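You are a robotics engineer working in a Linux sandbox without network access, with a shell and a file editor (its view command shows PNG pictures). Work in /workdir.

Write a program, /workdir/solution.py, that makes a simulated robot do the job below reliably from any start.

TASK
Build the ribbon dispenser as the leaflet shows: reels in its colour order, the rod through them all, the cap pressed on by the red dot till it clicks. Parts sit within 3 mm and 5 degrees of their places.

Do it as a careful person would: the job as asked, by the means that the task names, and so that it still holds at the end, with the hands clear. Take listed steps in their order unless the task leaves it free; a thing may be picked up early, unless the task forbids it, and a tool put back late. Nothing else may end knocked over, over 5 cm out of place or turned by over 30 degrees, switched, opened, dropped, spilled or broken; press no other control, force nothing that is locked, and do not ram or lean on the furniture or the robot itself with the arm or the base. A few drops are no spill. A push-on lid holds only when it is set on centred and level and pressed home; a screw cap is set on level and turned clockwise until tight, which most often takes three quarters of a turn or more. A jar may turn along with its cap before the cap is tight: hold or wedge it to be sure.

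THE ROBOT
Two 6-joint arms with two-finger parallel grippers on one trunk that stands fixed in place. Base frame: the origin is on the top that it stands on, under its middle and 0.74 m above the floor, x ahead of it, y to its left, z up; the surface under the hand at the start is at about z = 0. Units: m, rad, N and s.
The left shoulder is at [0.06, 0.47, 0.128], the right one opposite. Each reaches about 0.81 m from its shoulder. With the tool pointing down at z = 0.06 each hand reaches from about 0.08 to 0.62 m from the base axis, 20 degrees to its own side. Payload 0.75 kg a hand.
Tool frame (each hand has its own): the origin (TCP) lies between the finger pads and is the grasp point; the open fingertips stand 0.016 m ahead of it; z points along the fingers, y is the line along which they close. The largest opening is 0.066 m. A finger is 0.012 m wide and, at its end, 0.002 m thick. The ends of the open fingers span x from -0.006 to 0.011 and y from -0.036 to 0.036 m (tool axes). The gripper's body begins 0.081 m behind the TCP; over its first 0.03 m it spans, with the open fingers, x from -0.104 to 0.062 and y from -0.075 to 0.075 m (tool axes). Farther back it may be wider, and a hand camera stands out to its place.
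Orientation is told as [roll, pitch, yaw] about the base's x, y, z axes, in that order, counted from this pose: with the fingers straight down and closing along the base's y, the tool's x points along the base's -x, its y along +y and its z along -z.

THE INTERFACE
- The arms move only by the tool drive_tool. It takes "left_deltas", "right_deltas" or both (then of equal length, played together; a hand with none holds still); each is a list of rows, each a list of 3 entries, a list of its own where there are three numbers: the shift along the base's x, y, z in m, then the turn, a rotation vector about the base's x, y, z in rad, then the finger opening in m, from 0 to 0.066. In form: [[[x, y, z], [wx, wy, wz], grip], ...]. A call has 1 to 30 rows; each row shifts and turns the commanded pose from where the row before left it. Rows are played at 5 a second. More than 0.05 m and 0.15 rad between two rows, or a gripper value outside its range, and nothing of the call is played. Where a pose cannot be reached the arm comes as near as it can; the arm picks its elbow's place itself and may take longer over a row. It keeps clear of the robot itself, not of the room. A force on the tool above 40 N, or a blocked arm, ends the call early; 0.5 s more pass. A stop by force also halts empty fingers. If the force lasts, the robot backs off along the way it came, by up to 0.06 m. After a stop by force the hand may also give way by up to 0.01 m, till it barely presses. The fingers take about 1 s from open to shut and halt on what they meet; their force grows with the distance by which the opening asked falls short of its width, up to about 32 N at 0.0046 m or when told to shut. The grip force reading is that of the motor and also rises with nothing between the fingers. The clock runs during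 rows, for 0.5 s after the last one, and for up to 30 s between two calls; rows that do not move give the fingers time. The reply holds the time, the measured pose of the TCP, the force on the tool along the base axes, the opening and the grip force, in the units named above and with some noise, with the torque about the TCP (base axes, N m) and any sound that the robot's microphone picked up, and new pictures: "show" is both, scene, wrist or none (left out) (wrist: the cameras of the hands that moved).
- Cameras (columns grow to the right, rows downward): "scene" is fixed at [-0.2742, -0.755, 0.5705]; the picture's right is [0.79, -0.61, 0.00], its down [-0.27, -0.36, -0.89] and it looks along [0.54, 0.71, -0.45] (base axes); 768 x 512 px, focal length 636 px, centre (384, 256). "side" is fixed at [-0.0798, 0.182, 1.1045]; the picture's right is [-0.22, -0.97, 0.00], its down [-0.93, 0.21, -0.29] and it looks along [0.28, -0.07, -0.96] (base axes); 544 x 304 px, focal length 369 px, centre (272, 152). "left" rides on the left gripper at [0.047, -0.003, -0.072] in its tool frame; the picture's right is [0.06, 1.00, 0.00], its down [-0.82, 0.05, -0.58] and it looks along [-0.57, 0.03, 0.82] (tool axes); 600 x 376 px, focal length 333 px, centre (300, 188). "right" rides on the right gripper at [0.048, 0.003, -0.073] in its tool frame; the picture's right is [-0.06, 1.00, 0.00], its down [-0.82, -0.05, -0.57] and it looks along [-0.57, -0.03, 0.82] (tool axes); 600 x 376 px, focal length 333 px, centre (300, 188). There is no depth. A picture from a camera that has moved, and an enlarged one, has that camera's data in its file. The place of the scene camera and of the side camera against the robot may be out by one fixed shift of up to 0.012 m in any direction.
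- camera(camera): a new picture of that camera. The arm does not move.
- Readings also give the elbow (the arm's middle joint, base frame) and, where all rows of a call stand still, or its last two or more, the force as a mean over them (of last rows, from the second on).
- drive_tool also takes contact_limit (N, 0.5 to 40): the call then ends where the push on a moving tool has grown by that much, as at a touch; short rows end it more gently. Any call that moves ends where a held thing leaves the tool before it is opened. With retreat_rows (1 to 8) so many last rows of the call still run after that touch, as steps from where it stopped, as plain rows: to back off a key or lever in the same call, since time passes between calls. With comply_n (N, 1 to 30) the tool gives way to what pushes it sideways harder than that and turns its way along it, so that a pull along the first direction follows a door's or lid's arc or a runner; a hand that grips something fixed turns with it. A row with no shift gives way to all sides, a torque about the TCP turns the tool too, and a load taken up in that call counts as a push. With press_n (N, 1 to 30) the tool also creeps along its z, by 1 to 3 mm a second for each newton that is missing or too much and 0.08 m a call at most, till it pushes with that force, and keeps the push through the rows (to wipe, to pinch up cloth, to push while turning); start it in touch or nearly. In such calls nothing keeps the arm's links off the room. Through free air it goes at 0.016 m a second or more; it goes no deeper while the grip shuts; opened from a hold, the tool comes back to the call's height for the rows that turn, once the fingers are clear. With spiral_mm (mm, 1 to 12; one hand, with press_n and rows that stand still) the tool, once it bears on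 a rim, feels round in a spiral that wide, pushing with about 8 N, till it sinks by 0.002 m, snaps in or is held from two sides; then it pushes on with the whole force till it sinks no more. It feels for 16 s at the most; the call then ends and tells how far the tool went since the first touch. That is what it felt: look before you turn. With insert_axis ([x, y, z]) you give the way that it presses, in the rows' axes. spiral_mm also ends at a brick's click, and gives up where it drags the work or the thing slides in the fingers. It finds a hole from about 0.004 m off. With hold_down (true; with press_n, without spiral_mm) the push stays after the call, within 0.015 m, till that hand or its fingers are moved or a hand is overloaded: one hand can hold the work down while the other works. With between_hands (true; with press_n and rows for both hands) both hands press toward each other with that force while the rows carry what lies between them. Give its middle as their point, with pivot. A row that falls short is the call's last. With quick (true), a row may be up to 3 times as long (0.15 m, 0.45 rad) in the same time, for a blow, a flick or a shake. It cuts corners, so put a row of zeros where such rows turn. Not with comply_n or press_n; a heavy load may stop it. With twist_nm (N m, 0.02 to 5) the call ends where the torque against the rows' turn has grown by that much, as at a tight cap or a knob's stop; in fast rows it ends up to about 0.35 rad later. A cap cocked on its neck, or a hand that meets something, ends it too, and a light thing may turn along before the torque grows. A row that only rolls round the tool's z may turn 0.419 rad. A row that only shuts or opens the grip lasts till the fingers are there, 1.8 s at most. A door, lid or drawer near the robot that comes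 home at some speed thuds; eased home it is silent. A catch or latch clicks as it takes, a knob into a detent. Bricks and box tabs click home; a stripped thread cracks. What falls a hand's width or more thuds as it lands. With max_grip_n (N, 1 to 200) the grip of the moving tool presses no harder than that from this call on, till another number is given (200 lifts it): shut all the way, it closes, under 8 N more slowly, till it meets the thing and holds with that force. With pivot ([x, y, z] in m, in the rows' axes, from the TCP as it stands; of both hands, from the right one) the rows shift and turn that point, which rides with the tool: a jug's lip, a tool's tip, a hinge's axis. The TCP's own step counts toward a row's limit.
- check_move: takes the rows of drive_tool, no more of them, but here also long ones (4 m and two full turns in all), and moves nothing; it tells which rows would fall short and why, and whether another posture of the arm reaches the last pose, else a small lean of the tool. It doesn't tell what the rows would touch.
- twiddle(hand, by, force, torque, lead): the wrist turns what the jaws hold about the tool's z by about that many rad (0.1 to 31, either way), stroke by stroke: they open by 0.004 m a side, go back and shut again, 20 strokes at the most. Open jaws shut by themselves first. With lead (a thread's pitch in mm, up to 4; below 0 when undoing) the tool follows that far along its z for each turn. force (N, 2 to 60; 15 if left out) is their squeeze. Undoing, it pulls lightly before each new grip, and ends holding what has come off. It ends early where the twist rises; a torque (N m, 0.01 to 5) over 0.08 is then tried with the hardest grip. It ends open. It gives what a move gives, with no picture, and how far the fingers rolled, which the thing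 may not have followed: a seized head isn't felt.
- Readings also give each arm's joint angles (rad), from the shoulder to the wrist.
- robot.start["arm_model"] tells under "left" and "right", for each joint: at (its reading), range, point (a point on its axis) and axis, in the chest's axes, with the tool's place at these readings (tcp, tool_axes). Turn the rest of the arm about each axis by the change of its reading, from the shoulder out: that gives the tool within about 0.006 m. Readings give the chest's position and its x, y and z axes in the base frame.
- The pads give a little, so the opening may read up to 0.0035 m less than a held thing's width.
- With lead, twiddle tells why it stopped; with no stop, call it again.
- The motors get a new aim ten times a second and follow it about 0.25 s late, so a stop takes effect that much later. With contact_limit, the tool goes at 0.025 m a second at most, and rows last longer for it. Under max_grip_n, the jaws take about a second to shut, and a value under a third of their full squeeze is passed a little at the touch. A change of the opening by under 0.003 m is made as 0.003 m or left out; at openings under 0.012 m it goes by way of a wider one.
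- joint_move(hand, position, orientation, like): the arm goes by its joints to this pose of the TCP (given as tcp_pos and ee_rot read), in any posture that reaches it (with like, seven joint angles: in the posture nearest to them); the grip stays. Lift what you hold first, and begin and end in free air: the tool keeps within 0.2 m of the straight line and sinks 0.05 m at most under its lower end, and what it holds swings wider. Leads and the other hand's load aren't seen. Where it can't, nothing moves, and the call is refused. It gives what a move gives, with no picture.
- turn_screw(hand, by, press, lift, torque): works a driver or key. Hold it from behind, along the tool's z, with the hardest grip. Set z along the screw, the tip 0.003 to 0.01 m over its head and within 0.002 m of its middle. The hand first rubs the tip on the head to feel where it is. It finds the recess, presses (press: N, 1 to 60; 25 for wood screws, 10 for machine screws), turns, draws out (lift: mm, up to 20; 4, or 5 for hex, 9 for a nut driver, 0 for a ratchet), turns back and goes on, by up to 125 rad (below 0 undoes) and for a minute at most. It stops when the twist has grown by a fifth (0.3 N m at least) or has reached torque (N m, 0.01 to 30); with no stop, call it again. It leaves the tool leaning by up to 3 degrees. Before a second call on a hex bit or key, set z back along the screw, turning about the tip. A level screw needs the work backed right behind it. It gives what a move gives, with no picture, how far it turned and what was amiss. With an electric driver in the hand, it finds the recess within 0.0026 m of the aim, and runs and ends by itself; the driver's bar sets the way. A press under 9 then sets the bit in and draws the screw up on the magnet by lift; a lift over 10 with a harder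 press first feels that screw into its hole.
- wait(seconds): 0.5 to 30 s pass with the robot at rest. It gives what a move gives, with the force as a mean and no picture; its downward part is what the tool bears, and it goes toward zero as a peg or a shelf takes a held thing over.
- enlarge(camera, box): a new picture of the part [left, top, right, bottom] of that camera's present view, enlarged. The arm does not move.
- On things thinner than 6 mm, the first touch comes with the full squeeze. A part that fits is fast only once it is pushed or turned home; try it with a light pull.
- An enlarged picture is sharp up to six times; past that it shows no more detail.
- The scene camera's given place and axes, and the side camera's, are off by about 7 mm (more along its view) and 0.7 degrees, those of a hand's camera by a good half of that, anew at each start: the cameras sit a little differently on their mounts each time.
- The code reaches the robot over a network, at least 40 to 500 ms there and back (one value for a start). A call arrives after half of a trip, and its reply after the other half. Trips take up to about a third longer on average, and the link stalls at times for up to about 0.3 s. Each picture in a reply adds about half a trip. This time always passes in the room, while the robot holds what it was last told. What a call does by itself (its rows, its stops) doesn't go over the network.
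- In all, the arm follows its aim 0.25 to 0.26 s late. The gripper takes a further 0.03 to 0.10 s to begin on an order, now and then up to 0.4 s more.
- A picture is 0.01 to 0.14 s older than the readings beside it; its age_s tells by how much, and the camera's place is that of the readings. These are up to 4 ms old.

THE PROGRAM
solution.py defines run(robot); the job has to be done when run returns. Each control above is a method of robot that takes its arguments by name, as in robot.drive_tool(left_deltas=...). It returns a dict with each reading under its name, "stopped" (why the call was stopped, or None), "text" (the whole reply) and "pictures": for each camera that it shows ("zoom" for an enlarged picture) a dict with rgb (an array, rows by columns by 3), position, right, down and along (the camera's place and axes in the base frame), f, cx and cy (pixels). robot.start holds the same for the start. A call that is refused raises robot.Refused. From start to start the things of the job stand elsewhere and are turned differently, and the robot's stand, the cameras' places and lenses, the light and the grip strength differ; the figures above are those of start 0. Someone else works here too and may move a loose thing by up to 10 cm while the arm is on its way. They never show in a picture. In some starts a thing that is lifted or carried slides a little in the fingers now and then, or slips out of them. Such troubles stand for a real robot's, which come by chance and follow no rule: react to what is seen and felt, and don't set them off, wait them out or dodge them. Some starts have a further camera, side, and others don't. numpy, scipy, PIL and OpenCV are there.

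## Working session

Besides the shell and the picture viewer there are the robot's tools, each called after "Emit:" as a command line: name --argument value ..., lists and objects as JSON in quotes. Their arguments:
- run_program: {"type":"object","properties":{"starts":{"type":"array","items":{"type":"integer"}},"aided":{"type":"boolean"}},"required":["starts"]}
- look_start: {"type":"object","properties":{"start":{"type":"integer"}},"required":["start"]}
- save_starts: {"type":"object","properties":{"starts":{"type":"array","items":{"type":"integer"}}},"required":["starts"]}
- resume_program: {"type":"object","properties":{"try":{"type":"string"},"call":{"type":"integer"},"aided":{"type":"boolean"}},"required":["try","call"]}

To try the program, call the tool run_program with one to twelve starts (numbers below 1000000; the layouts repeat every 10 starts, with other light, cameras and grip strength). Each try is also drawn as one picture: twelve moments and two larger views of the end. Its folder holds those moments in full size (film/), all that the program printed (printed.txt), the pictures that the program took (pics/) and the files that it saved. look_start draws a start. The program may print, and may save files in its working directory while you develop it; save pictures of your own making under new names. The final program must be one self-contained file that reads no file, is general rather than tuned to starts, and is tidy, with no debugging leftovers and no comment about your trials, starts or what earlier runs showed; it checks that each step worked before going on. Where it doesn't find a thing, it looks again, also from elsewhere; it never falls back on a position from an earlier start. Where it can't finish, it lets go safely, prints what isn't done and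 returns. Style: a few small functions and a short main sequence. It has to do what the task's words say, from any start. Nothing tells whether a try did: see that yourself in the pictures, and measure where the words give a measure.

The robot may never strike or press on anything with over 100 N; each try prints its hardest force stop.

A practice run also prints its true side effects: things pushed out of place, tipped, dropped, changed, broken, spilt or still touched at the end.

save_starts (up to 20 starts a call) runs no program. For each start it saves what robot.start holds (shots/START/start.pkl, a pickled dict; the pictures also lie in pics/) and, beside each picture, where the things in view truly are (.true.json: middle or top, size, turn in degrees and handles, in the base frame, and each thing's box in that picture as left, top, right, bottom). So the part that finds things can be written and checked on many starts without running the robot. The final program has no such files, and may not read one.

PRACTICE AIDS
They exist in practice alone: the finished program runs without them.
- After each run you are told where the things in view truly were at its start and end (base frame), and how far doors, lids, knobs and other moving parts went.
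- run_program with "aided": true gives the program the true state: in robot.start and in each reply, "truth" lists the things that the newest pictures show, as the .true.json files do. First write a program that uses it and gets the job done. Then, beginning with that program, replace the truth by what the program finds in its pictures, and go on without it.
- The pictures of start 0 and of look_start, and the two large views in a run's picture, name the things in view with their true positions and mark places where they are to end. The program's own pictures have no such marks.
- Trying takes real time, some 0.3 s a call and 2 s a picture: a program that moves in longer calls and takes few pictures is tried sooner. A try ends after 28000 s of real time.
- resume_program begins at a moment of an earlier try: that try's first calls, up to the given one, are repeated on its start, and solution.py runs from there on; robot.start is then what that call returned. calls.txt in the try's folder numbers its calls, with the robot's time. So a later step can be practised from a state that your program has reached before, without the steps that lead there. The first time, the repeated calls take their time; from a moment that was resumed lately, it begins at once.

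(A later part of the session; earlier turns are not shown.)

View /workdir/runs/056_start8404/film.png

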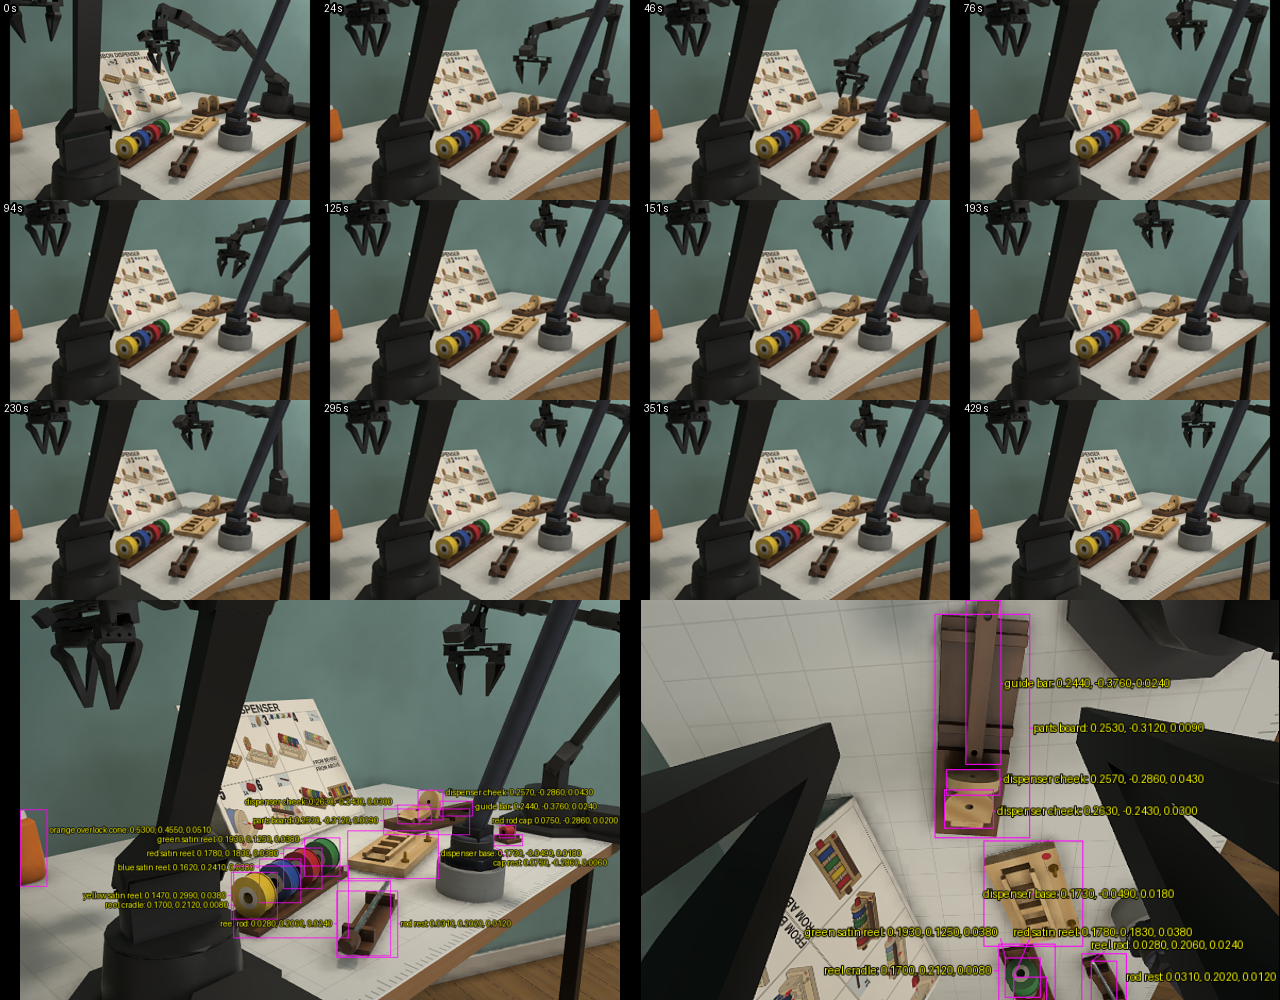

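View /workdir/runs/056_start8808/film.png

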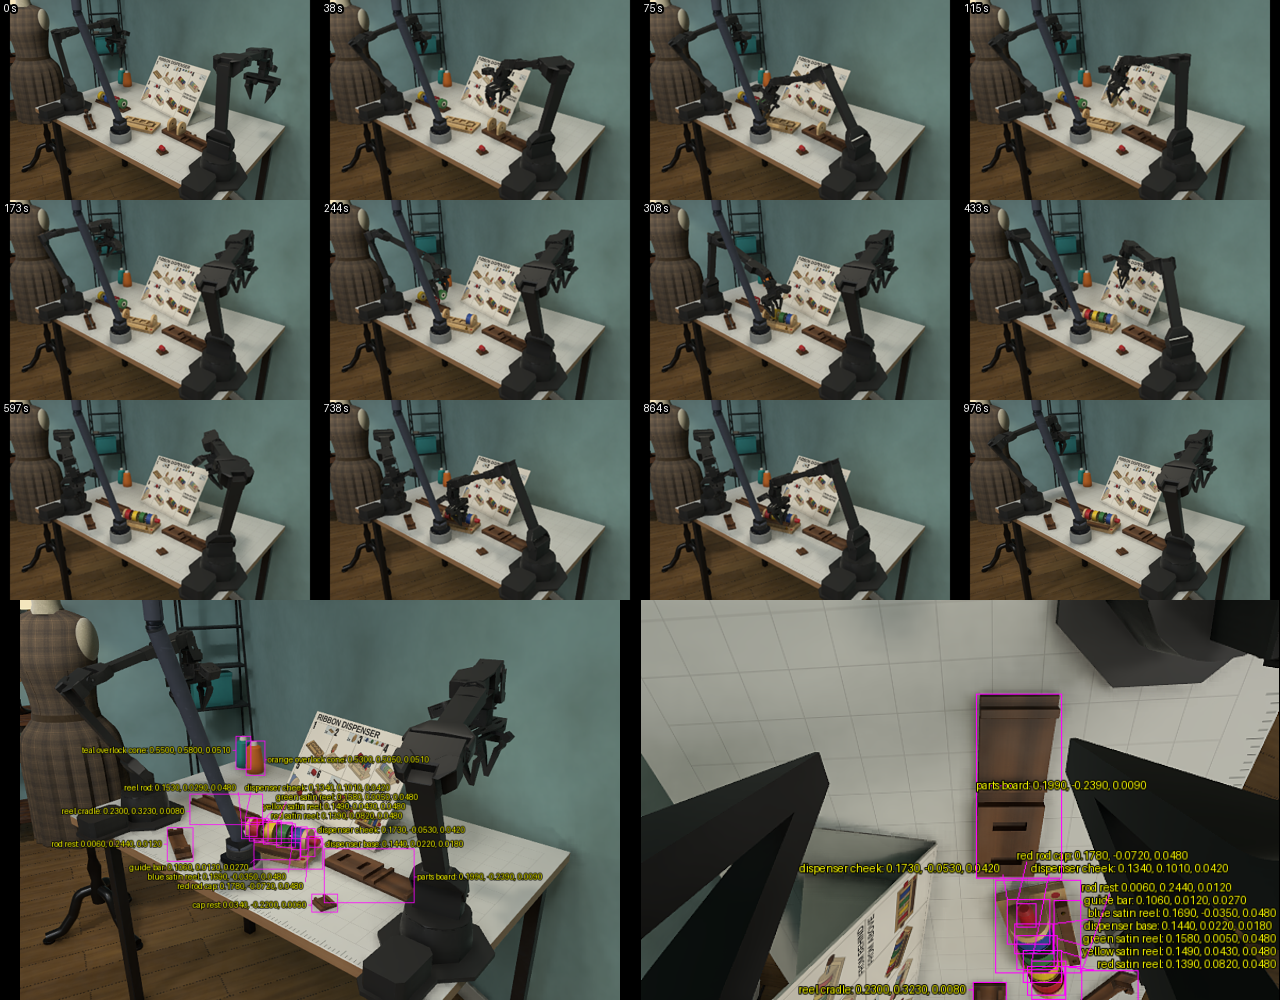

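```bash
cd /workdir; sed -n 1,420p solution.py
```

```text
import itertools
from contextlib import suppress
from dataclasses import dataclass

import cv2
import numpy as np
from scipy.spatial import ConvexHull
from scipy.spatial.transform import Rotation

X, Y, Z = np.eye(3)
RADIANS = np.r_[1, 1, 1, np.radians([1, 1, 1])]


# ---------------------------------------------------------------- poses (4 x 4, millimetres)

def pose(place=(0, 0, 0), axes=np.eye(3)):
    matrix = np.eye(4)
    matrix[:3, :3], matrix[:3, 3] = axes, place
    return matrix


def shift(x=0.0, y=0.0, z=0.0):
    return pose((x, y, z))


def spin(vector):
    return cv2.Rodrigues(np.asarray(vector, float))[0]


def turn(axis, degrees):
    return pose(axes=spin(np.radians(degrees) * axis))


def inv(matrix):
    return np.linalg.inv(matrix)


def carry(matrix, points):
    return np.asarray(points, float) @ matrix[:3, :3].T + matrix[:3, 3]


def unit(vector):
    return vector / np.maximum(np.linalg.norm(vector, axis=-1, keepdims=True), 1e-12)


def twist(matrix):
    """A pose as a shift and a rotation vector."""
    return np.r_[matrix[:3, 3], Rotation.from_matrix(matrix[:3, :3]).as_rotvec()]


def untwist(step):
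    return pose(step[:3], spin(step[3:]))


def way(start, end):
    """The shift and the rotation vector, both along the robot's axes, that lead from one pose to another."""
    return np.r_[end[:3, 3] - start[:3, 3], Rotation.from_matrix(end[:3, :3] @ start[:3, :3].T).as_rotvec()]


def moved(start, step):
    return pose(start[:3, 3] + step[:3], spin(step[3:]) @ start[:3, :3])


def gap(a, b):
    """The distance and the angle in degrees between two poses."""
    step = twist(inv(a) @ b)
    return np.linalg.norm(step[:3]), np.degrees(np.linalg.norm(step[3:]))


def around(at, xs=(0,), ys=(0,), zs=(0,), pitches=(0,), frame=None):
    """The pose, and a grid of poses round it along the axes of the frame (its own, if none is given)."""
    frame = at if frame is None else frame
    return [at] + [frame @ shift(x, y, z) @ turn(Y, pitch) @ inv(frame) @ at
                   for x, y, z, pitch in itertools.product(xs, ys, zs, pitches)]


def heading(matrix):
    return np.degrees(np.arctan2(matrix[1, 0], matrix[0, 0]))


# ---------------------------------------------------------------- shapes

class Shape:
    """Convex solids, which hide what is behind them, and points along the edges that pictures show."""

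    def __init__(self):
        self.solids, self.corners, self.dots = [], [], np.zeros((0, 14))

    def edge(self, a, b, face, other, smooth=False):
        count = max(1, round(np.linalg.norm(b - a) / 1.5))
        along = a + np.outer((np.arange(count) + 0.5) / count, b - a)
        rest = np.tile(np.r_[unit(b - a), face, other, smooth, np.linalg.norm(b - a) / count], (count, 1))
        self.dots = np.vstack([self.dots, np.hstack([along, rest])])

    def solid(self, points, edges=True, standing=False):
        hull = ConvexHull(points)
        self.solids.append(np.unique(hull.equations.round(6), axis=0))
        self.corners.append(hull.points[hull.vertices])
        for i, j in itertools.product(range(len(hull.simplices)), range(3)):
            face, other = hull.equations[[i, hull.neighbors[i, j]], :3]
            on_ground = standing and min(face[2], other[2]) < -0.99
            if edges and i < hull.neighbors[i, j] and face @ other < 0.9999 and not on_ground:
                self.edge(*hull.points[np.delete(hull.simplices[i], j)], face, other, face @ other > 0.85)
        return self

    def box(self, xs, ys, zs, standing=True, edges=True):
        return self.solid(np.array(list(itertools.product(xs, ys, zs)), float), edges, standing)

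    def lathe(self, centre, axis, profile, standing=False):
        return self.solid(np.vstack([ring(np.add(centre, at * axis), axis, r) for at, r in profile]), True, standing)

    def outline(self, points, face):
        points = np.asarray(points, float)
        for a, b in zip(points, np.roll(points, 1, axis=0)):
            self.edge(a, b, face, face)
        return self

    def add(self, other, at):
        axes = at[:3, :3].T
        for planes in other.solids:
            self.solids.append(np.c_[planes[:, :3] @ axes, planes[:, 3] - planes[:, :3] @ axes @ at[:3, 3]])
        self.corners += [carry(at, corners) for corners in other.corners]
        directions = other.dots[:, 3:12] @ np.kron(np.eye(3), axes)
        self.dots = np.vstack([self.dots, np.c_[carry(at, other.dots[:, :3]), directions, other.dots[:, 12:]]])
        return self


def ring(centre, axis, radius, count=40):
    angles = np.arange(count) * 2 * np.pi / count
    return centre + radius * (np.outer(np.cos(angles), np.roll(axis, 1)) + np.outer(np.sin(angles), np.roll(axis, 2)))


def hidden(eye, points, bodies):
    """Which of the points lie in or behind one of the bodies, seen from the eye."""
    result = np.zeros(len(points), bool)
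    for body in bodies:
        back = inv(body.pose)
        start, ends = carry(back, eye), carry(back, points)
        for planes in body.shape.solids:
            a = planes[:, :3] @ start + planes[:, 3] + 0.05
            b = ends @ planes[:, :3].T + planes[:, 3] + 0.05
            cross = a / np.where(np.abs(a - b) < 1e-9, 1e-9, a - b)
            enter = np.where(a > b, cross, 0).max(axis=1)
            leave = np.where(a <= b, cross, 1).min(axis=1)
            result |= (0 < enter) & (enter < np.minimum(leave, 1))
    return result


# ---------------------------------------------------------------- the kit (x runs along the rod, toward the red dot)

def base_shape():
    shape = Shape().box((-100, 100), (-50, 50), (0, 18)).outline(ring(np.array([89, -35, 18]), Z, 6.35), Z)
    for k in (-1, 1):
        shape.box((-73.35, 73.35), (10 + k * 17.1, 10 + k * 23.9), (18, 25.7))
        shape.outline([(k * x, 10 + y, 18) for x, y in [(73.7, -20.3), (86.3, -20.3), (86.3, 20.3), (73.7, 20.3)]], Z)
        shape.lathe((k * 65, -39, 18), Z, [(0, 7), (3, 7)], standing=True)
        shape.lathe((k * 65, -39, 18), Z, [(3, 2.95), (14.7, 2.95), (17, 1.85)], standing=True)
    for x in (-39.85, 0, 39.85):
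        shape.box((x - 5.55, x + 5.55), (-6.8, 26.8), (18, 28.5))
    return shape


def cheek_shape():
    """The origin is the middle of the hole."""
    arch = [(27.9 * np.cos(a), 27.9 * np.sin(a)) for a in np.linspace(0, np.pi, 13)] + [(-27.9, -31), (27.9, -31)]
    shape = Shape().solid(np.array([(x, y, z) for y, z in arch for x in (-5.95, 5.95)]))
    shape.box((-5.95, 5.95), (-20, 20), (-41, -31), standing=False)
    shape.dots = shape.dots[(np.abs(shape.dots[:, 2] + 31) > 0.1) | (np.abs(shape.dots[:, 1]) > 20.1)]
    return shape.outline(ring(5.95 * X, X, 5), X).outline(ring(-5.95 * X, X, 5), -X)


def reel_shape():
    shape = Shape().lathe((0, 0, 0), X, [(-10.5, 26.2), (10.5, 26.2)])
    for k in (-1, 1):
        shape.lathe((0, 0, 0), X, [(k * 12, 28), (k * 10.5, 28)])
        shape.outline(ring(k * 12 * X, X, 7.55), k * X).outline(ring(k * 12 * X, X, 15), k * X)
    return shape


def rod_shape():
    """The origin is where the shaft leaves the knob."""
    shape = Shape().lathe((0, 0, 0), X, [(0, 3.95), (185, 3.95), (187, 2.2)])
    return shape.lathe((0, 0, 0), X, [(-26, 7), (-22, 11), (-3, 11), (0, 9)])


def cap_shape():
    return Shape().lathe((0, 0, 0), X, [(-12.5, 11), (8.5, 11), (12.5, 7)]).outline(ring(-12.5 * X, X, 4.5), -X)


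def bar_shape():
    shape = Shape().box((-78, 78), (-9, 9), (-6, 6), standing=False)
    for x, k in itertools.product((-65, 65), (-1, 1)):
        shape.outline(ring(np.array([x, 0, 6 * k]), Z, 3.5), k * Z)
    return shape


def board_shape():
    shape = Shape().box((-125, -5), (-40, 40), (0, 18)).box((-5, 125), (-40, 40), (0, 7.8))
    return shape.box((15, 24.5), (-40, 40), (7.8, 18)).box((105.5, 115), (-40, 40), (7.8, 18))


def rod_rest_shape():
    shape = Shape().box((-80, 80), (-20, 20), (0, 6.5))
    for x, k in itertools.product((-55, 55), (-1, 1)):
        shape.box((x - 5, x + 5), (k * 4.8, k * 20), (6.5, 24))
    return shape.box((-60, -50), (-5, 5), (6, 20), edges=False).box((50, 60), (-5, 5), (6, 20), edges=False)


def finger_shape(opening):
    """Both fingers in the tool's frame, as the hand's own camera sees them."""
    shape = Shape()
    for k in (-1, 1):
        def at(x, y, z):
            return np.array([x, k * (opening / 2 + y), z])
        for a, b in [(at(7.4, 0, 16), at(-2.4, 0, 16)), (at(-2.4, 0, 16), at(-20.7, 5.1, -34.2)),
                     (at(7.4, 1.85, 16), at(13.5, 15.2, -14.1))]:
            shape.edge(a, b, -Z, -Z)
    return shape


def hand_cover(opening):
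    """The hand with a margin round it: no edge is looked for behind this."""
    shape = Shape().box((-106, 64), (-77, 77), (-250, -79), edges=False)
    for k in (-1, 1):
        wedge = [(x, y, 17) for x in (-3.5, 8.5) for y in (-1, 3)] + [(x, y, -35) for x in (-22, 19) for y in (4, 26)]
        knuckle = list(itertools.product((-30, 30), (4.5, 70), (-38, -60)))
        for points in (wedge, knuckle):
            shape.solid(np.array(points) * [1, k, 1] + k * opening / 2 * Y, edges=False)
    return shape


BASE, CHEEK, REEL, ROD, CAP, BAR = base_shape(), cheek_shape(), reel_shape(), rod_shape(), cap_shape(), bar_shape()
BOARD, ROD_REST = board_shape(), rod_rest_shape()
PAD = np.linspace([(-2.4, 0, 16), (7.4, 0, 16)], [(-13.7, 0, -15), (13.7, 0, -15)], 12).reshape(-1, 3)


# ---------------------------------------------------------------- fitting shapes to pictures

class Body:
    """A shape at a pose. A fit may move it by about its slack (mm and degrees, own axes), and with its carrier."""

    def __init__(self, shape, at, slack=None, carrier=None):
        self.shape, self.pose, self.guess, self.slack, self.carrier = shape, at, at, slack, carrier
        self.match, self.seen, self.doubt = 0.0, 0.0, None


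class View:
    """A picture and the pose of its camera (x to the right, y down, z ahead)."""

    def __init__(self, picture, at):
        self.pose, self.rgb = at, picture["rgb"]
        self.image = cv2.GaussianBlur(np.sqrt(self.rgb.astype(np.float32) + 4) * 16, (0, 0), 0.8)
        self.f, self.centre = picture["f"], np.array([picture["cx"], picture["cy"]]) - 0.5
        self.size = np.array(self.rgb.shape[1::-1])

    def project(self, points):
        local = carry(inv(self.pose), points)
        return self.f * local[..., :2] / np.maximum(local[..., 2:], 1e-3) + self.centre

    def inside(self, pixels, margin=0):
        return np.all((pixels >= margin) & (pixels <= self.size - 1 - margin), axis=-1)

    def sample(self, pixels, image=None):
        pixels = pixels.astype(np.float32)
        image = self.image if image is None else image
        return cv2.remap(image, pixels[..., 0], pixels[..., 1], cv2.INTER_LINEAR, borderMode=cv2.BORDER_REPLICATE)


def visible_edges(view, body, bodies):
    """The body's edge points that the view shows: their own coordinates, pixel normals and pixel lengths."""
    dots = body.shape.dots
    to_eye = unit(carry(inv(body.pose), view.pose[:3, 3]) - dots[:, :3])
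    front, other = (dots[:, 6:9] * to_eye).sum(1), (dots[:, 9:12] * to_eye).sum(1)
    dots = dots[np.where(dots[:, 12] > 0, front * other < 0, np.maximum(front, other) > 0.03)]
    dots = dots[view.inside(view.project(carry(body.pose, dots[:, :3])), 3)]
    dots = dots[~hidden(view.pose[:3, 3], carry(body.pose, dots[:, :3]), bodies)]
    pixels = view.project(carry(body.pose, dots[:, :3]))
    along = view.project(carry(body.pose, dots[:, :3] + dots[:, 3:6] * dots[:, 13:])) - pixels
    return dots[:, :3], unit(along[:, ::-1] * [1, -1]), np.linalg.norm(along, axis=1)


def edge_candidates(view, pixels, normals, reach):
    """The four strongest colour steps along each normal, as offsets in pixels and strengths."""
    steps = np.arange(-reach - 1, reach + 1.01, 0.5)
    line = pixels[:, None] + steps[None, :, None] * normals[:, None]
    side = normals[:, None, ::-1] * [1, -1]
    colours = sum(view.sample(line + k * side) for k in (-1.5, 0, 1.5)) / 3
    slope = np.linalg.norm(colours[:, 2:] - colours[:, :-2], axis=2)
    before, here, after = slope[:, :-2], slope[:, 1:-1], slope[:, 2:]
    strength = np.where((here >= before) & (here > after), here, 0)
    offset = steps[2:-2] + 0.25 * (before - after) / np.minimum(before - 2 * here + after, -1e-6)
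    best = np.argsort(-strength, axis=1)[:, :4]
    return np.take_along_axis(offset, best, 1), np.take_along_axis(strength, best, 1)


class Trace:
    """The edge points of one body in one view, with the places where the picture may show them."""

    def __init__(self, view, body, bodies, reach):
        self.view, self.body = view, body
        self.points, self.normals, length = visible_edges(view, body, bodies)
        self.share = np.minimum(length / 4, 1)
        if len(self.points):
            self.pixels = view.project(carry(body.pose, self.points))
            self.offsets, strength = edge_candidates(view, self.pixels, self.normals, reach)
            self.trust = np.clip(strength - 1.5, 0, None) ** 2 / (strength ** 2 + 25)

    def misses(self, spread):
        """How far the likeliest colour step lies from each edge point, and how much it counts."""
        moved = ((self.view.project(carry(self.body.pose, self.points)) - self.pixels) * self.normals).sum(1)
        misses = self.offsets - moved[:, None]
        weights = self.trust * np.exp(-0.5 * (misses / spread) ** 2)
        rows, best = np.arange(len(misses)), weights.argmax(1)
        return misses[rows, best], weights[rows, best]

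    def slopes(self, mover):
        """The pixels by which the edge points move along their normals as that body moves."""
        if mover not in (self.body, self.body.carrier):
            return np.zeros((len(self.points), 6))
        world = carry(self.body.pose, self.points)
        local = carry(inv(self.view.pose), world)
        pull = np.c_[self.normals, -(self.normals * local[:, :2]).sum(1) / local[:, 2]] * self.view.f / local[:, 2:]
        pull = pull @ self.view.pose[:3, :3].T @ mover.pose[:3, :3]
        return np.c_[pull, np.cross(carry(inv(mover.pose), world), pull)]


def fit(views, bodies, covers, reaches=(10, 5, 3)):
    """Move the bodies until their edges lie on those in the pictures."""
    stiffness = np.concatenate([body.slack * RADIANS for body in bodies]) ** -2.0
    for reach in reaches:
        traces = [Trace(view, body, [*bodies, *covers], reach) for view in views for body in bodies]
        traces = [trace for trace in traces if len(trace.points)]
        for spread in reach * np.array([0.6, 0.5, 0.4, 0.3, 0.25, 0.25]):
            normal = np.diag(stiffness)
            right = -stiffness * np.concatenate([twist(inv(body.guess) @ body.pose) for body in bodies])
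            for trace in traces:
                misses, weights = trace.misses(spread)
                slopes = np.hstack([trace.slopes(body) for body in bodies])
                weighted = slopes.T * weights * trace.share / spread ** 2
                normal, right = normal + weighted @ slopes, right + weighted @ misses
            for body, step in zip(bodies, np.linalg.solve(normal, right).reshape(-1, 6)):
                motion = body.pose @ untwist(step) @ inv(body.pose)
                body.pose = motion @ body.pose
                for load in (other for other in bodies if other.carrier is body):
                    load.pose, load.guess = motion @ load.pose, motion @ load.guess
    for body, doubt in zip(bodies, np.sqrt(np.diag(np.linalg.inv(normal))).reshape(-1, 6)):
        own = [trace for trace in traces if trace.body is body]
        body.doubt, body.seen = doubt, sum(trace.share.sum() for trace in own)
        body.match = sum(trace.share @ np.minimum(3 * trace.misses(1.0)[1], 1) for trace in own) / max(body.seen, 1)


def fitted(views, shape, guess, covers, slack, reaches=(10, 5, 3)):
    body = Body(shape, guess, slack)
    fit(views, [body], covers, reaches)
    return body


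def merit(body):
    return body.match * body.seen ** 0.25


def best_fit(views, shape, guesses, covers, slack, good=0.9):
    """Fit from the first guess and, unless that fits well, from the others: one of those must do clearly better."""
    body = fitted(views, shape, guesses[0], covers, slack)
    if body.match > good:
        return body
    rival = max((fitted(views, shape, guess, covers, slack) for guess in guesses[1:]), key=merit)
    return rival if merit(rival) > 1.05 * merit(body) and rival.match > body.match else body


def apart(body, covers):
    return all(gap(body.pose, cover.pose)[0] > 20 for cover in covers)


def scatter_fit(view, shape, at, covers, spread):
    """Fit a thing that may have tumbled by about this much, from ever closer scatters round the best fit so far."""
    middle, random = pose(shape.dots[:, :3].mean(axis=0)), np.random.default_rng(0)
    body = Body(shape, at)
    for share in (1, 1, 0.5, 0.25):
        steps = random.normal(size=(50, 6)) * share * RADIANS * spread
        rivals = [fitted([view], shape, body.pose @ middle @ untwist(step) @ inv(middle), covers,
                         0.5 + np.divide(spread, 2), (16, 10, 5, 3)) for step in steps]
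        body = max([body, *(rival for rival in rivals if apart(rival, covers))], key=merit)
    return body


# ---------------------------------------------------------------- the arms

OPEN = 66.0
JOINTS = [0, 1, 3, 4, 5, 6]
BENT = np.array([-np.inf, -np.inf, 0.45, -np.inf, -np.inf, -np.inf])
CAMERA_MOUNT = {"left": untwist(np.array([47.6, -3.0, -73.3, -0.490, -0.461, 1.459])),
                "right": untwist(np.array([47.5, 2.9, -74.0, -0.469, -0.498, 1.574]))}


class Trouble(Exception):
    """A step did not work."""


class Arm:
    """One arm. Its poses are true ones: the readings with the errors of the joints and the tool taken out."""

    def __init__(self, robot, side):
        self.robot, self.side = robot, side
        model, chest = robot.start["arm_model"][side], 1000 * np.array(robot.start["chest position"])
        self.pivots, self.axes = 1000 * np.array(model["point"])[JOINTS] + chest, unit(np.array(model["axis"])[JOINTS])
        self.zero, self.limits = np.array(model["at"])[JOINTS], np.array(model["range"])[JOINTS]
        self.home = pose(1000 * np.array(model["tcp"]) + chest,
                         Rotation.from_matrix(np.transpose(model["tool_axes"])).as_matrix())
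        self.errors, self.sag = np.zeros(12), np.zeros(6)
        self.grip, self.eye, self.mounted, self.clicked = OPEN, CAMERA_MOUNT[side], False, False
        self.read(robot.start)
        self.aim = self.joints

    def chain(self, joints):
        """The tool's pose at these joint angles, and how it moves with each of them."""
        frame, pivots, axes = np.eye(4), [], []
        for pivot, axis, angle in zip(self.pivots, self.axes, joints - self.zero):
            pivots.append(carry(frame, pivot))
            axes.append(frame[:3, :3] @ axis)
```

```bash
cd /workdir; sed -n 420,800p solution.py
```

```text
            axes.append(frame[:3, :3] @ axis)
            frame = frame @ pose(pivot, spin(angle * axis)) @ pose(-pivot)
        tool = frame @ self.home
        return tool, np.vstack([np.cross(axes, tool[:3, 3] - pivots).T, np.transpose(axes)])

    def solve(self, goal, joints):
        joints = np.maximum(joints, BENT)
        for _ in range(20):
            tool, slopes = self.chain(joints)
            step = np.linalg.solve(slopes, way(tool, goal))
            joints = joints + step / max(1, np.abs(step).max() / 0.3)
            if np.abs(step).max() < 1e-4:
                return joints
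        raise Trouble(f"the {self.side} arm does not reach far enough")

    def read(self, reply):
        axes = Rotation.from_euler("xyz", reply[f"{self.side}_ee_rot"]).as_matrix() @ np.diag([-1, 1, -1])
        told = pose(1000 * np.array(reply[f"{self.side}_tcp_pos"]), axes)
        self.joints = np.array(reply[f"{self.side}_joint angles"])[JOINTS]
        with suppress(Trouble):
            self.joints = self.solve(told, self.joints)
        self.opening, self.force = 1000 * reply[f"{self.side}_opening"], np.array(reply[f"{self.side}_force"])
        self.clicked |= any(sound in str(reply.get("heard")) for sound in ("snap", "click"))

    def tool(self, joints):
        return self.chain(joints + self.errors[:6])[0] @ untwist(self.errors[6:])

    @property
    def at(self):
        return self.tool(self.joints)

    def path(self, goals, pace=25):
        """The joint readings, row by row, along straight lines through these poses."""
        start, path = self.at, [self.joints]
        for goal in goals:
            step = way(start, goal)
            count = int(max(np.linalg.norm(step[:3]), 250 * np.linalg.norm(step[3:])) / pace) + 1
            for share in np.arange(1, count + 1) / count:
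                tool = moved(start, share * step) @ inv(untwist(self.errors[6:]))
                path.append(self.solve(tool, path[-1] + self.errors[:6]) - self.errors[:6])
            start = goal
        if np.any(path[1:] < self.limits[:, 0] + 0.02) or np.any(path[1:] > self.limits[:, 1] - 0.02):
            raise Trouble(f"a joint of the {self.side} arm is at its end")

    def rows(self, aims, whole=False):
        tools, rows = [self.chain(aim)[0] for aim in (self.aim, *aims)], []
        for start, end in zip(tools, tools[1:]):
            step = way(start, end) * [0.001, 0.001, 0.001, 1, 1, 1]
            count = 1 if whole else int(max(np.linalg.norm(step[:3]) / 0.049, np.linalg.norm(step[3:]) / 0.149)) + 1
            rows += [[(step[:3] / count).tolist(), (step[3:] / count).tolist(), self.grip / 1000]] * count
        return rows

    def reaches(self, *goals):
        try:
            rows = self.rows([self.path(goals[:count + 1])[-1] + self.sag for count in range(len(goals))], whole=True)
            text = self.robot.check_move(**{f"{self.side}_deltas": rows})["text"]
        except (Trouble, self.robot.Refused):
            return False
        return "would fall short" not in text

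    def dead_band(self, at):
        """By how much each joint's aim must lead to beat its friction, which grows with the shoulder's load."""
        reach = np.linalg.norm((carry(at, -200 * Z) - self.pivots[0])[:2])
        return np.array([2.1, np.interp(reach, (200, 400), (12.3, 17.8)), 6.4, 0.9, 2.7, 0.9]) / 1000

    def move(self, *goals, pace=25, free=True):
        """Go through the poses. In free air, what is left of the way goes into the sag."""
        path = self.path(goals, pace)
        steps = np.diff(path, axis=0)
        senses = np.sign(steps) * (np.abs(steps) > 0.0005)
        leads = senses * self.dead_band(goals[-1])
        aims = [path[0] + leads[0], *(path[1:] + leads)]
        play({self: np.array([*aims, aims[-1], aims[-1], path[-1]]) + self.sag})
        if free:
            miss = np.clip((path[-1] - self.joints) * np.abs(senses[-1]), -0.025, 0.025)
            self.sag = self.sag + (0.8 if np.abs(path[-1] - path[0]).max() > 0.1 else 0.5) * miss

    def settle(self, *goals, within=1.2, pace=25):
        """Go through the poses and end close to the last one, unless something is in the way."""
        sag = self.sag
        self.move(*goals, pace=pace)
        for _ in range(7):
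            distance, angle = gap(self.at, goals[-1])
            if self.force[2] > 16 and distance > 2:
                self.sag = sag
                raise Trouble(f"the {self.side} hand met something")
            if max(distance, 2 * angle) < within:
                break
            self.move(goals[-1])

    def relax(self):
        play({self: [self.joints + self.sag] * 3})

    def fingers(self, opening):
        self.grip = opening
        play({self: [self.aim] * 3})

    def look(self):
        return View(self.robot.camera(camera=self.side)["pictures"][self.side], self.at @ self.eye)


def play(plans):
    """Move the arms together through their joint aims."""
    robot, rows = next(iter(plans)).robot, {arm: arm.rows(aims) for arm, aims in plans.items()}
    for first in range(0, max(map(len, rows.values())), 30):
        try:
            reply = robot.drive_tool(**{f"{arm.side}_deltas": rows[arm][first:first + 30] for arm in plans})
        except robot.Refused as refusal:
            raise Trouble(f"a move was refused: {refusal}") from refusal
        cut_short = reply["stopped"] or "out of reach" in reply["text"]
        for arm, aims in plans.items():
            arm.read(reply)
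            arm.aim = arm.joints + arm.sag if cut_short else aims[-1]
        if cut_short:
            raise Trouble(f"a move was cut short: {reply['stopped'] or 'out of reach'}")


# ---------------------------------------------------------------- finding things by colour and outline

HUES = {"red": (-2, 10, 0.35), "dark": (19, 10.5, 0.13), "pale": (34.5, 6.5, 0.18),
        "yellow": (48, 8, 0.35), "green": (128, 25, 0.2), "blue": (223, 15, 0.3)}
TABLE = np.mgrid[-90:430:5, -520:520:5, :1].reshape(3, -1).T


def colour_mask(view, colour):
    """Where the picture has this colour, with the pale table top taken as white."""
    image = cv2.GaussianBlur(view.rgb.astype(np.float32), (0, 0), 1) + 1
    low, high = image.min(axis=2), image.max(axis=2)
    white = np.median(image[(low > 0.6 * high) & (low >= 0.75 * np.percentile(low, 97))], axis=0)
    hue, saturation, value = cv2.split(cv2.cvtColor(image / white, cv2.COLOR_RGB2HSV))
    middle, width, least = HUES[colour]
    return (np.abs((hue - middle + 180) % 360 - 180) < width) & (saturation > least) & (value > 0.08)


def silhouette(view, bodies):
    mask = np.zeros(view.rgb.shape[:2], np.uint8)
    for body in bodies:
        for corners in body.shape.corners:
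            pixels = view.project(carry(body.pose, corners))
            if np.abs(pixels).max() < 1e5:
                cv2.fillConvexPoly(mask, cv2.convexHull(pixels.round().astype(np.int32)), 1)
    return mask > 0


def colour_evidence(view, colour, covers):
    """+1 where the picture has the colour, -1 where it has not, 0 behind the covers and on its rim."""
    evidence = np.where(colour_mask(view, colour), 1, -1) * ~silhouette(view, covers)
    evidence[[0, -1]] = evidence[:, [0, -1]] = 0
    return evidence.astype(np.float32)


def probes(shape):
    """Points just inside a shape, and points on a wider outline round it."""
    dots = shape.dots[np.linspace(0, len(shape.dots) - 1, 90).astype(int)]
    inner = dots[:, :3] - 2.5 * unit(dots[:, 6:9] + dots[:, 9:12])
    low, high = dots[:, :3].min(axis=0), dots[:, :3].max(axis=0)
    return inner, (dots[:, :3] + 12 * (2 * dots[:, :3] - low - high) / (high - low) * [1, 1, 0.3])[::2]


def colour_guesses(view, shape, evidence, lie):
    """The poses, lying so on the table, at which the shape covers a patch of the colour best: some for each patch."""
    inner, outer = (carry(lie, points) for points in probes(shape))
    patches = cv2.connectedComponents((cv2.dilate(evidence, np.ones((7, 7))) > 0).astype(np.uint8))[1]
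    places = TABLE[view.inside(view.project(TABLE + inner.mean(axis=0) * Z))]
    labels = patches[tuple(view.project(places + inner.mean(axis=0) * Z).astype(int).T[::-1])]
    places, labels = places[labels > 0], labels[labels > 0]
    turns = [turn(Z, yaw) @ shift(*-inner.mean(axis=0)[:2]) for yaw in range(0, 360, 10)] if len(places) else []

    def backing(points):
        return view.sample(view.project(places[:, None] + points), evidence).mean(axis=1)

    scores = np.array([backing(carry(turned, inner)) - 0.5 * backing(carry(turned, outer)) for turned in turns])
    guesses = []
    for label in sorted(set(labels), key=lambda label: -scores[:, labels == label].max())[:4]:
        own, ranked = [], np.where(labels == label, scores, 0)
        for i, j in zip(*np.unravel_index(np.argsort(-ranked, axis=None)[:300], ranked.shape)):
            guess = pose(places[j]) @ turns[i] @ lie
            if ranked[i, j] > 0.4 and len(own) < 8 and all(np.any(np.greater(gap(guess, g), (16, 15))) for g in own):
                own.append(guess)
        guesses += own
    return guesses


def search(view, shape, colour, height, covers, slack=(10, 10, 1, 1, 1, 8), whole=None, solid=0.0):
    """The best fit of the shape (or of a whole that it carries) to a patch of its colour, apart from the covers.
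    The colour has to fill the share `solid` of it, which tells a thing from its drawing."""
    evidence, steps = colour_evidence(view, colour, covers), (-12, -6, 0, 6, 12)

    def likely(body):
        inside = evidence[silhouette(view, [body])]
        return (inside > 0).sum() >= solid * (inside != 0).sum() and apart(body, covers)

    rough = [fitted([view], whole or shape, guess, covers, slack, (16, 10, 5, 3))
             for guess in colour_guesses(view, shape, evidence, shift(z=height))]
    fine = [best_fit([view], body.shape, around(body.pose, steps, steps), covers, slack, good=0.95)
            for body in sorted(filter(likely, rough), key=merit)[-2:]]
    return max(filter(likely, fine), key=merit, default=None)


# ---------------------------------------------------------------- what is where

REEL_ORDER = ("red", "yellow", "green", "blue")
AXIS = shift(0, 10, 48.5)
ARM_DOUBT = np.r_[[0.03] * 6, 1, 1, 1, 0.01, 0.01, 0.01]
NUDGED, PUSHED = (np.diag(np.r_[np.zeros(24), push] ** 2) for push in ([0.3, 0.3, 0.002], [100, 100, 1]))
SHAFT_HOLD, KNOB_HOLD = (52, 0, 6), (-15, 0, 0)


@dataclass(eq=False)
class Part:
    """A part of the kit. It lies loose at a pose, is in a hand, or is on the base at a pose in the base's frame."""

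    name: str
    shape: Shape
    colour: str
    heights: tuple      # of its origin: on its rest, and on the bare table
    width: float        # between the fingers
    holds: list         # the tool's place on it, its lean and its roll round the part, the best first
    seat: np.ndarray    # its place in the base's frame
    play: tuple         # how freely it lies there
    clear: tuple        # the offset from the seat at which it is clear of everything
    pose = on_base = in_hand = hand = taken = None
    searches = 0


def kit():
    def holds(place, leans, roll=0):
        return [(place, lean, roll) for lean in leans]

    cheeks = [Part("cheek", CHEEK, "pale", (49, 41), 56, holds((0, 0, -3), (20, 25, 30, 15, 35, 10, 0, -8)),
                   AXIS @ shift(x), (0.5, 0.3, 0.5, 0.5, 1, 0.5), (x / 40, 0, 35)) for x in (-80, 80)]
    reels = [Part(f"{colour} reel", REEL, colour, (38, 28), 55,
                  holds((inward, 0, 3), (20, 25, 15, 30)) + holds((inward, 0, 10), (15, 5, -10), -28)
                  + holds((inward, 0, 3), (10, 0)), AXIS @ shift(x), (2, 0.5, 0.5, 1, 1.5, 1.5), (2 * inward, 0, 70))
             for colour, x, inward in zip(REEL_ORDER, (-60, -20, 20, 60), (3, 0, 0, -3))]
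    rod = Part("rod", ROD, "dark", (24, 11), 8, holds(SHAFT_HOLD, (15, 10, 20, 5, 0, -5)),
               AXIS @ shift(-86), (3, 1, 1.5, 1, 1, 0.7), (-222, 0, 0))
    cap = Part("cap", CAP, "red", (20, 11), 22, holds((4, 0, 12.5), (20, 15, 10, 5, 0, -5, -10)),
               AXIS @ shift(99), (3, 1, 1, 1, 2, 2), (35, 0, 0))
    bar_holds = [hold for x, roll in ((40, 0), (0, 0), (0, -13), (0, -26))
                 for hold in holds((x, 0, 13.5), (-4, 0, 5, -10, 10), roll)]
    bar = Part("guide bar", BAR, "dark", (24, 6), 18, bar_holds,
               shift(0, -39, 27), (0.7, 0.7, 3, 2, 2, 0.5), (0, -4, 45))
    return cheeks, reels, rod, cap, bar


class Bench:
    def __init__(self, robot):
        self.left, self.right = Arm(robot, "left"), Arm(robot, "right")
        self.cheeks, self.reels, self.rod, self.cap, self.bar = kit()
        self.parts = [*self.cheeks, *self.reels, self.rod, self.cap, self.bar]
        self.base = self.level = self.helper = self.post = None
        self.lost = True
        self.doubt = np.diag(np.r_[ARM_DOUBT, ARM_DOUBT, 0, 0, 0] ** 2) + PUSHED

    def where(self, part):
        if part.hand:
            return part.hand.at @ part.in_hand
        return part.pose if part.on_base is None else self.base @ part.on_base

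    def off_seat(self, part):
        """How far the part is from its place, in millimetres and degrees."""
        return twist(inv(self.base @ part.seat) @ self.where(part)) / RADIANS

    def threaded(self, part):
        return part is self.rod and self.off_seat(part)[0] > -183 and np.linalg.norm(self.off_seat(part)[1:3]) < 15

    def other(self, arm):
        return self.left if arm is self.right else self.right

    def held(self, arm):
        return next((part for part in self.parts if part.hand is arm), None)

    def placed(self):
        return [part for part in self.parts if part.on_base is not None]

    def assembly(self):
        """The base and what is on it, as one shape."""
        shape = Shape().add(BASE, pose())
        for part in self.placed():
            shape.add(part.shape, part.on_base)
        return shape

    def covers(self, but=()):
        """Everything known that may hide something from a camera."""
        bodies = [Body(part.shape, self.where(part)) for part in self.parts
                  if part not in but and self.where(part) is not None]
        bodies += [Body(BASE, self.base)] if self.base is not None and BASE not in but else []
        return [Body(hand_cover(arm.opening), arm.at) for arm in (self.left, self.right)] + bodies

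    def learn(self, arm, seen):
        """The base lies flat and mostly stays put: what a sight of it says against that is an error of the arm."""
        if self.level is None:
            self.level = shift(*seen.pose[:2, 3]) @ turn(Z, heading(seen.pose))
        tool, slopes = arm.at, np.zeros((6, 27))
        own = np.hstack([arm.chain(arm.joints + arm.errors[:6])[1], np.kron(np.eye(2), tool[:3, :3])])
        own[:3] += np.cross(own[3:].T, seen.pose[:3, 3] - tool[:3, 3]).T
        slopes[:, np.arange(12) + 12 * (arm is self.right)], slopes[[0, 1, 5], [24, 25, 26]] = -own, 1
        to_base = np.kron(np.eye(2), self.level[:3, :3].T)
        slopes, miss = to_base @ slopes, to_base @ way(self.level, seen.pose)
        noise = np.diag((2 * seen.doubt) ** 2 + (RADIANS * [0.4, 0.4, 0.4, 0.15, 0.15, 0.15]) ** 2)
        for doubt in (self.doubt + NUDGED, self.doubt + PUSHED):
            weights = np.linalg.inv(slopes @ doubt @ slopes.T + noise)
            if miss @ weights @ miss < 25:
                gain = doubt @ slopes.T @ weights
                step, self.doubt = gain @ miss, doubt - gain @ slopes @ doubt
                self.left.errors, self.right.errors = self.left.errors + step[:12], self.right.errors + step[12:24]
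                self.level = moved(self.level, np.r_[step[24:26], 0, 0, 0, step[26]])
                break
        self.base = arm.at @ inv(tool) @ seen.pose

    def locate(self, view, slack=2, sweep=True):
        """The base as the view shows it, with the parts on it as further landmarks."""
        at, slack = self.base, slack * np.array([1, 1, 1, 0.3, 0.3, 0.5])
        covers = self.covers(but=[BASE, *self.placed()])
        if sweep:
            guesses = around(at, (-3, 3), (-2, 2)) + around(at, range(-18, 19, 6), range(-12, 13, 6))
            at = best_fit([view], self.assembly(), guesses, covers, slack, good=0.87).pose
        base = Body(BASE, at, slack)
        bodies = [base, *(Body(part.shape, at @ part.on_base, part.play, base) for part in self.placed())]
        fit([view], bodies, covers, (5, 3) if sweep else (10, 5, 3))
        if sweep and sum((body.match - 0.63) * body.seen for body in bodies) <= 0:
            self.lost, self.doubt = True, self.doubt + PUSHED
            raise Trouble("the base is not where it was")
        return base

    def sight(self, arm, slack=2, sweep=True):
        """A picture by this hand, in which the base is found; its camera's pose is given in the base's frame."""
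        view, part = arm.look(), self.held(arm)
        if part and not self.helper and not self.threaded(part):
            self.check_grip(part, [view])
        base = self.locate(view, slack, sweep)
        view.pose = inv(base.pose) @ view.pose
        self.learn(arm, base)
        return view

    def follow(self):
        """See how far the base has slid since the last watch, by the helper's camera, which has stood still."""
        view = self.helper.look()
        view.pose = self.post
        self.base = self.base @ untwist(twist(inv(self.base) @ self.locate(view).pose) * [1, 1, 0, 0, 0, 1])

    def measure(self, part, views, guesses, slack):
        """Fit a part that is in a hand or on the base to the pictures. Tells how well they show it, 0 if not."""
        body = best_fit(views, part.shape, guesses, self.covers(but=[part]), slack)
        shown = body.match > 0.65 and body.seen > 20
        if shown and part.hand:
            part.in_hand = inv(part.hand.at) @ body.pose
        elif shown:
            part.on_base = inv(self.base) @ body.pose
        return shown * body.match

    def check_grip(self, part, views):
        """See how the part sits in the fingers; it may have slid and turned there."""
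        before, size = self.where(part), np.linalg.norm(carry(part.in_hand, part.shape.dots[:, :3]), axis=1).max()
        roll = 1.5 if part.shape is CHEEK else 0.05
        for xs, zs in (((-5, 0, 5), (-4, 0, 4, 8)), (range(-15, 16, 5), range(-4, 25, 4))):
            slips = around(before, xs, (0,), zs, np.arange(-2, 3) * 280 / size, part.hand.at)
            match = self.measure(part, views, [self.where(part), *slips[1:]], (2, 0.7, 2, roll, 3, 1.5))
            if match > 0.77:
                return
        if not match:
            raise Trouble(f"the {part.name} is not seen in the fingers")

    def watch(self, arm):
        """See where the base is, and how the part in this hand sits in it; the helper adds a second picture."""
        part = self.held(arm)
        if self.helper and self.threaded(part):
            return self.follow()
        views = [self.sight(self.helper), self.sight(arm, sweep=False)] if self.helper else [self.sight(arm)]
        for view in views:
            view.pose = self.base @ view.pose
        self.post = views[0].pose
        if part and self.helper:
            self.check_grip(part, views)
        return views


# ---------------------------------------------------------------- getting about
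```

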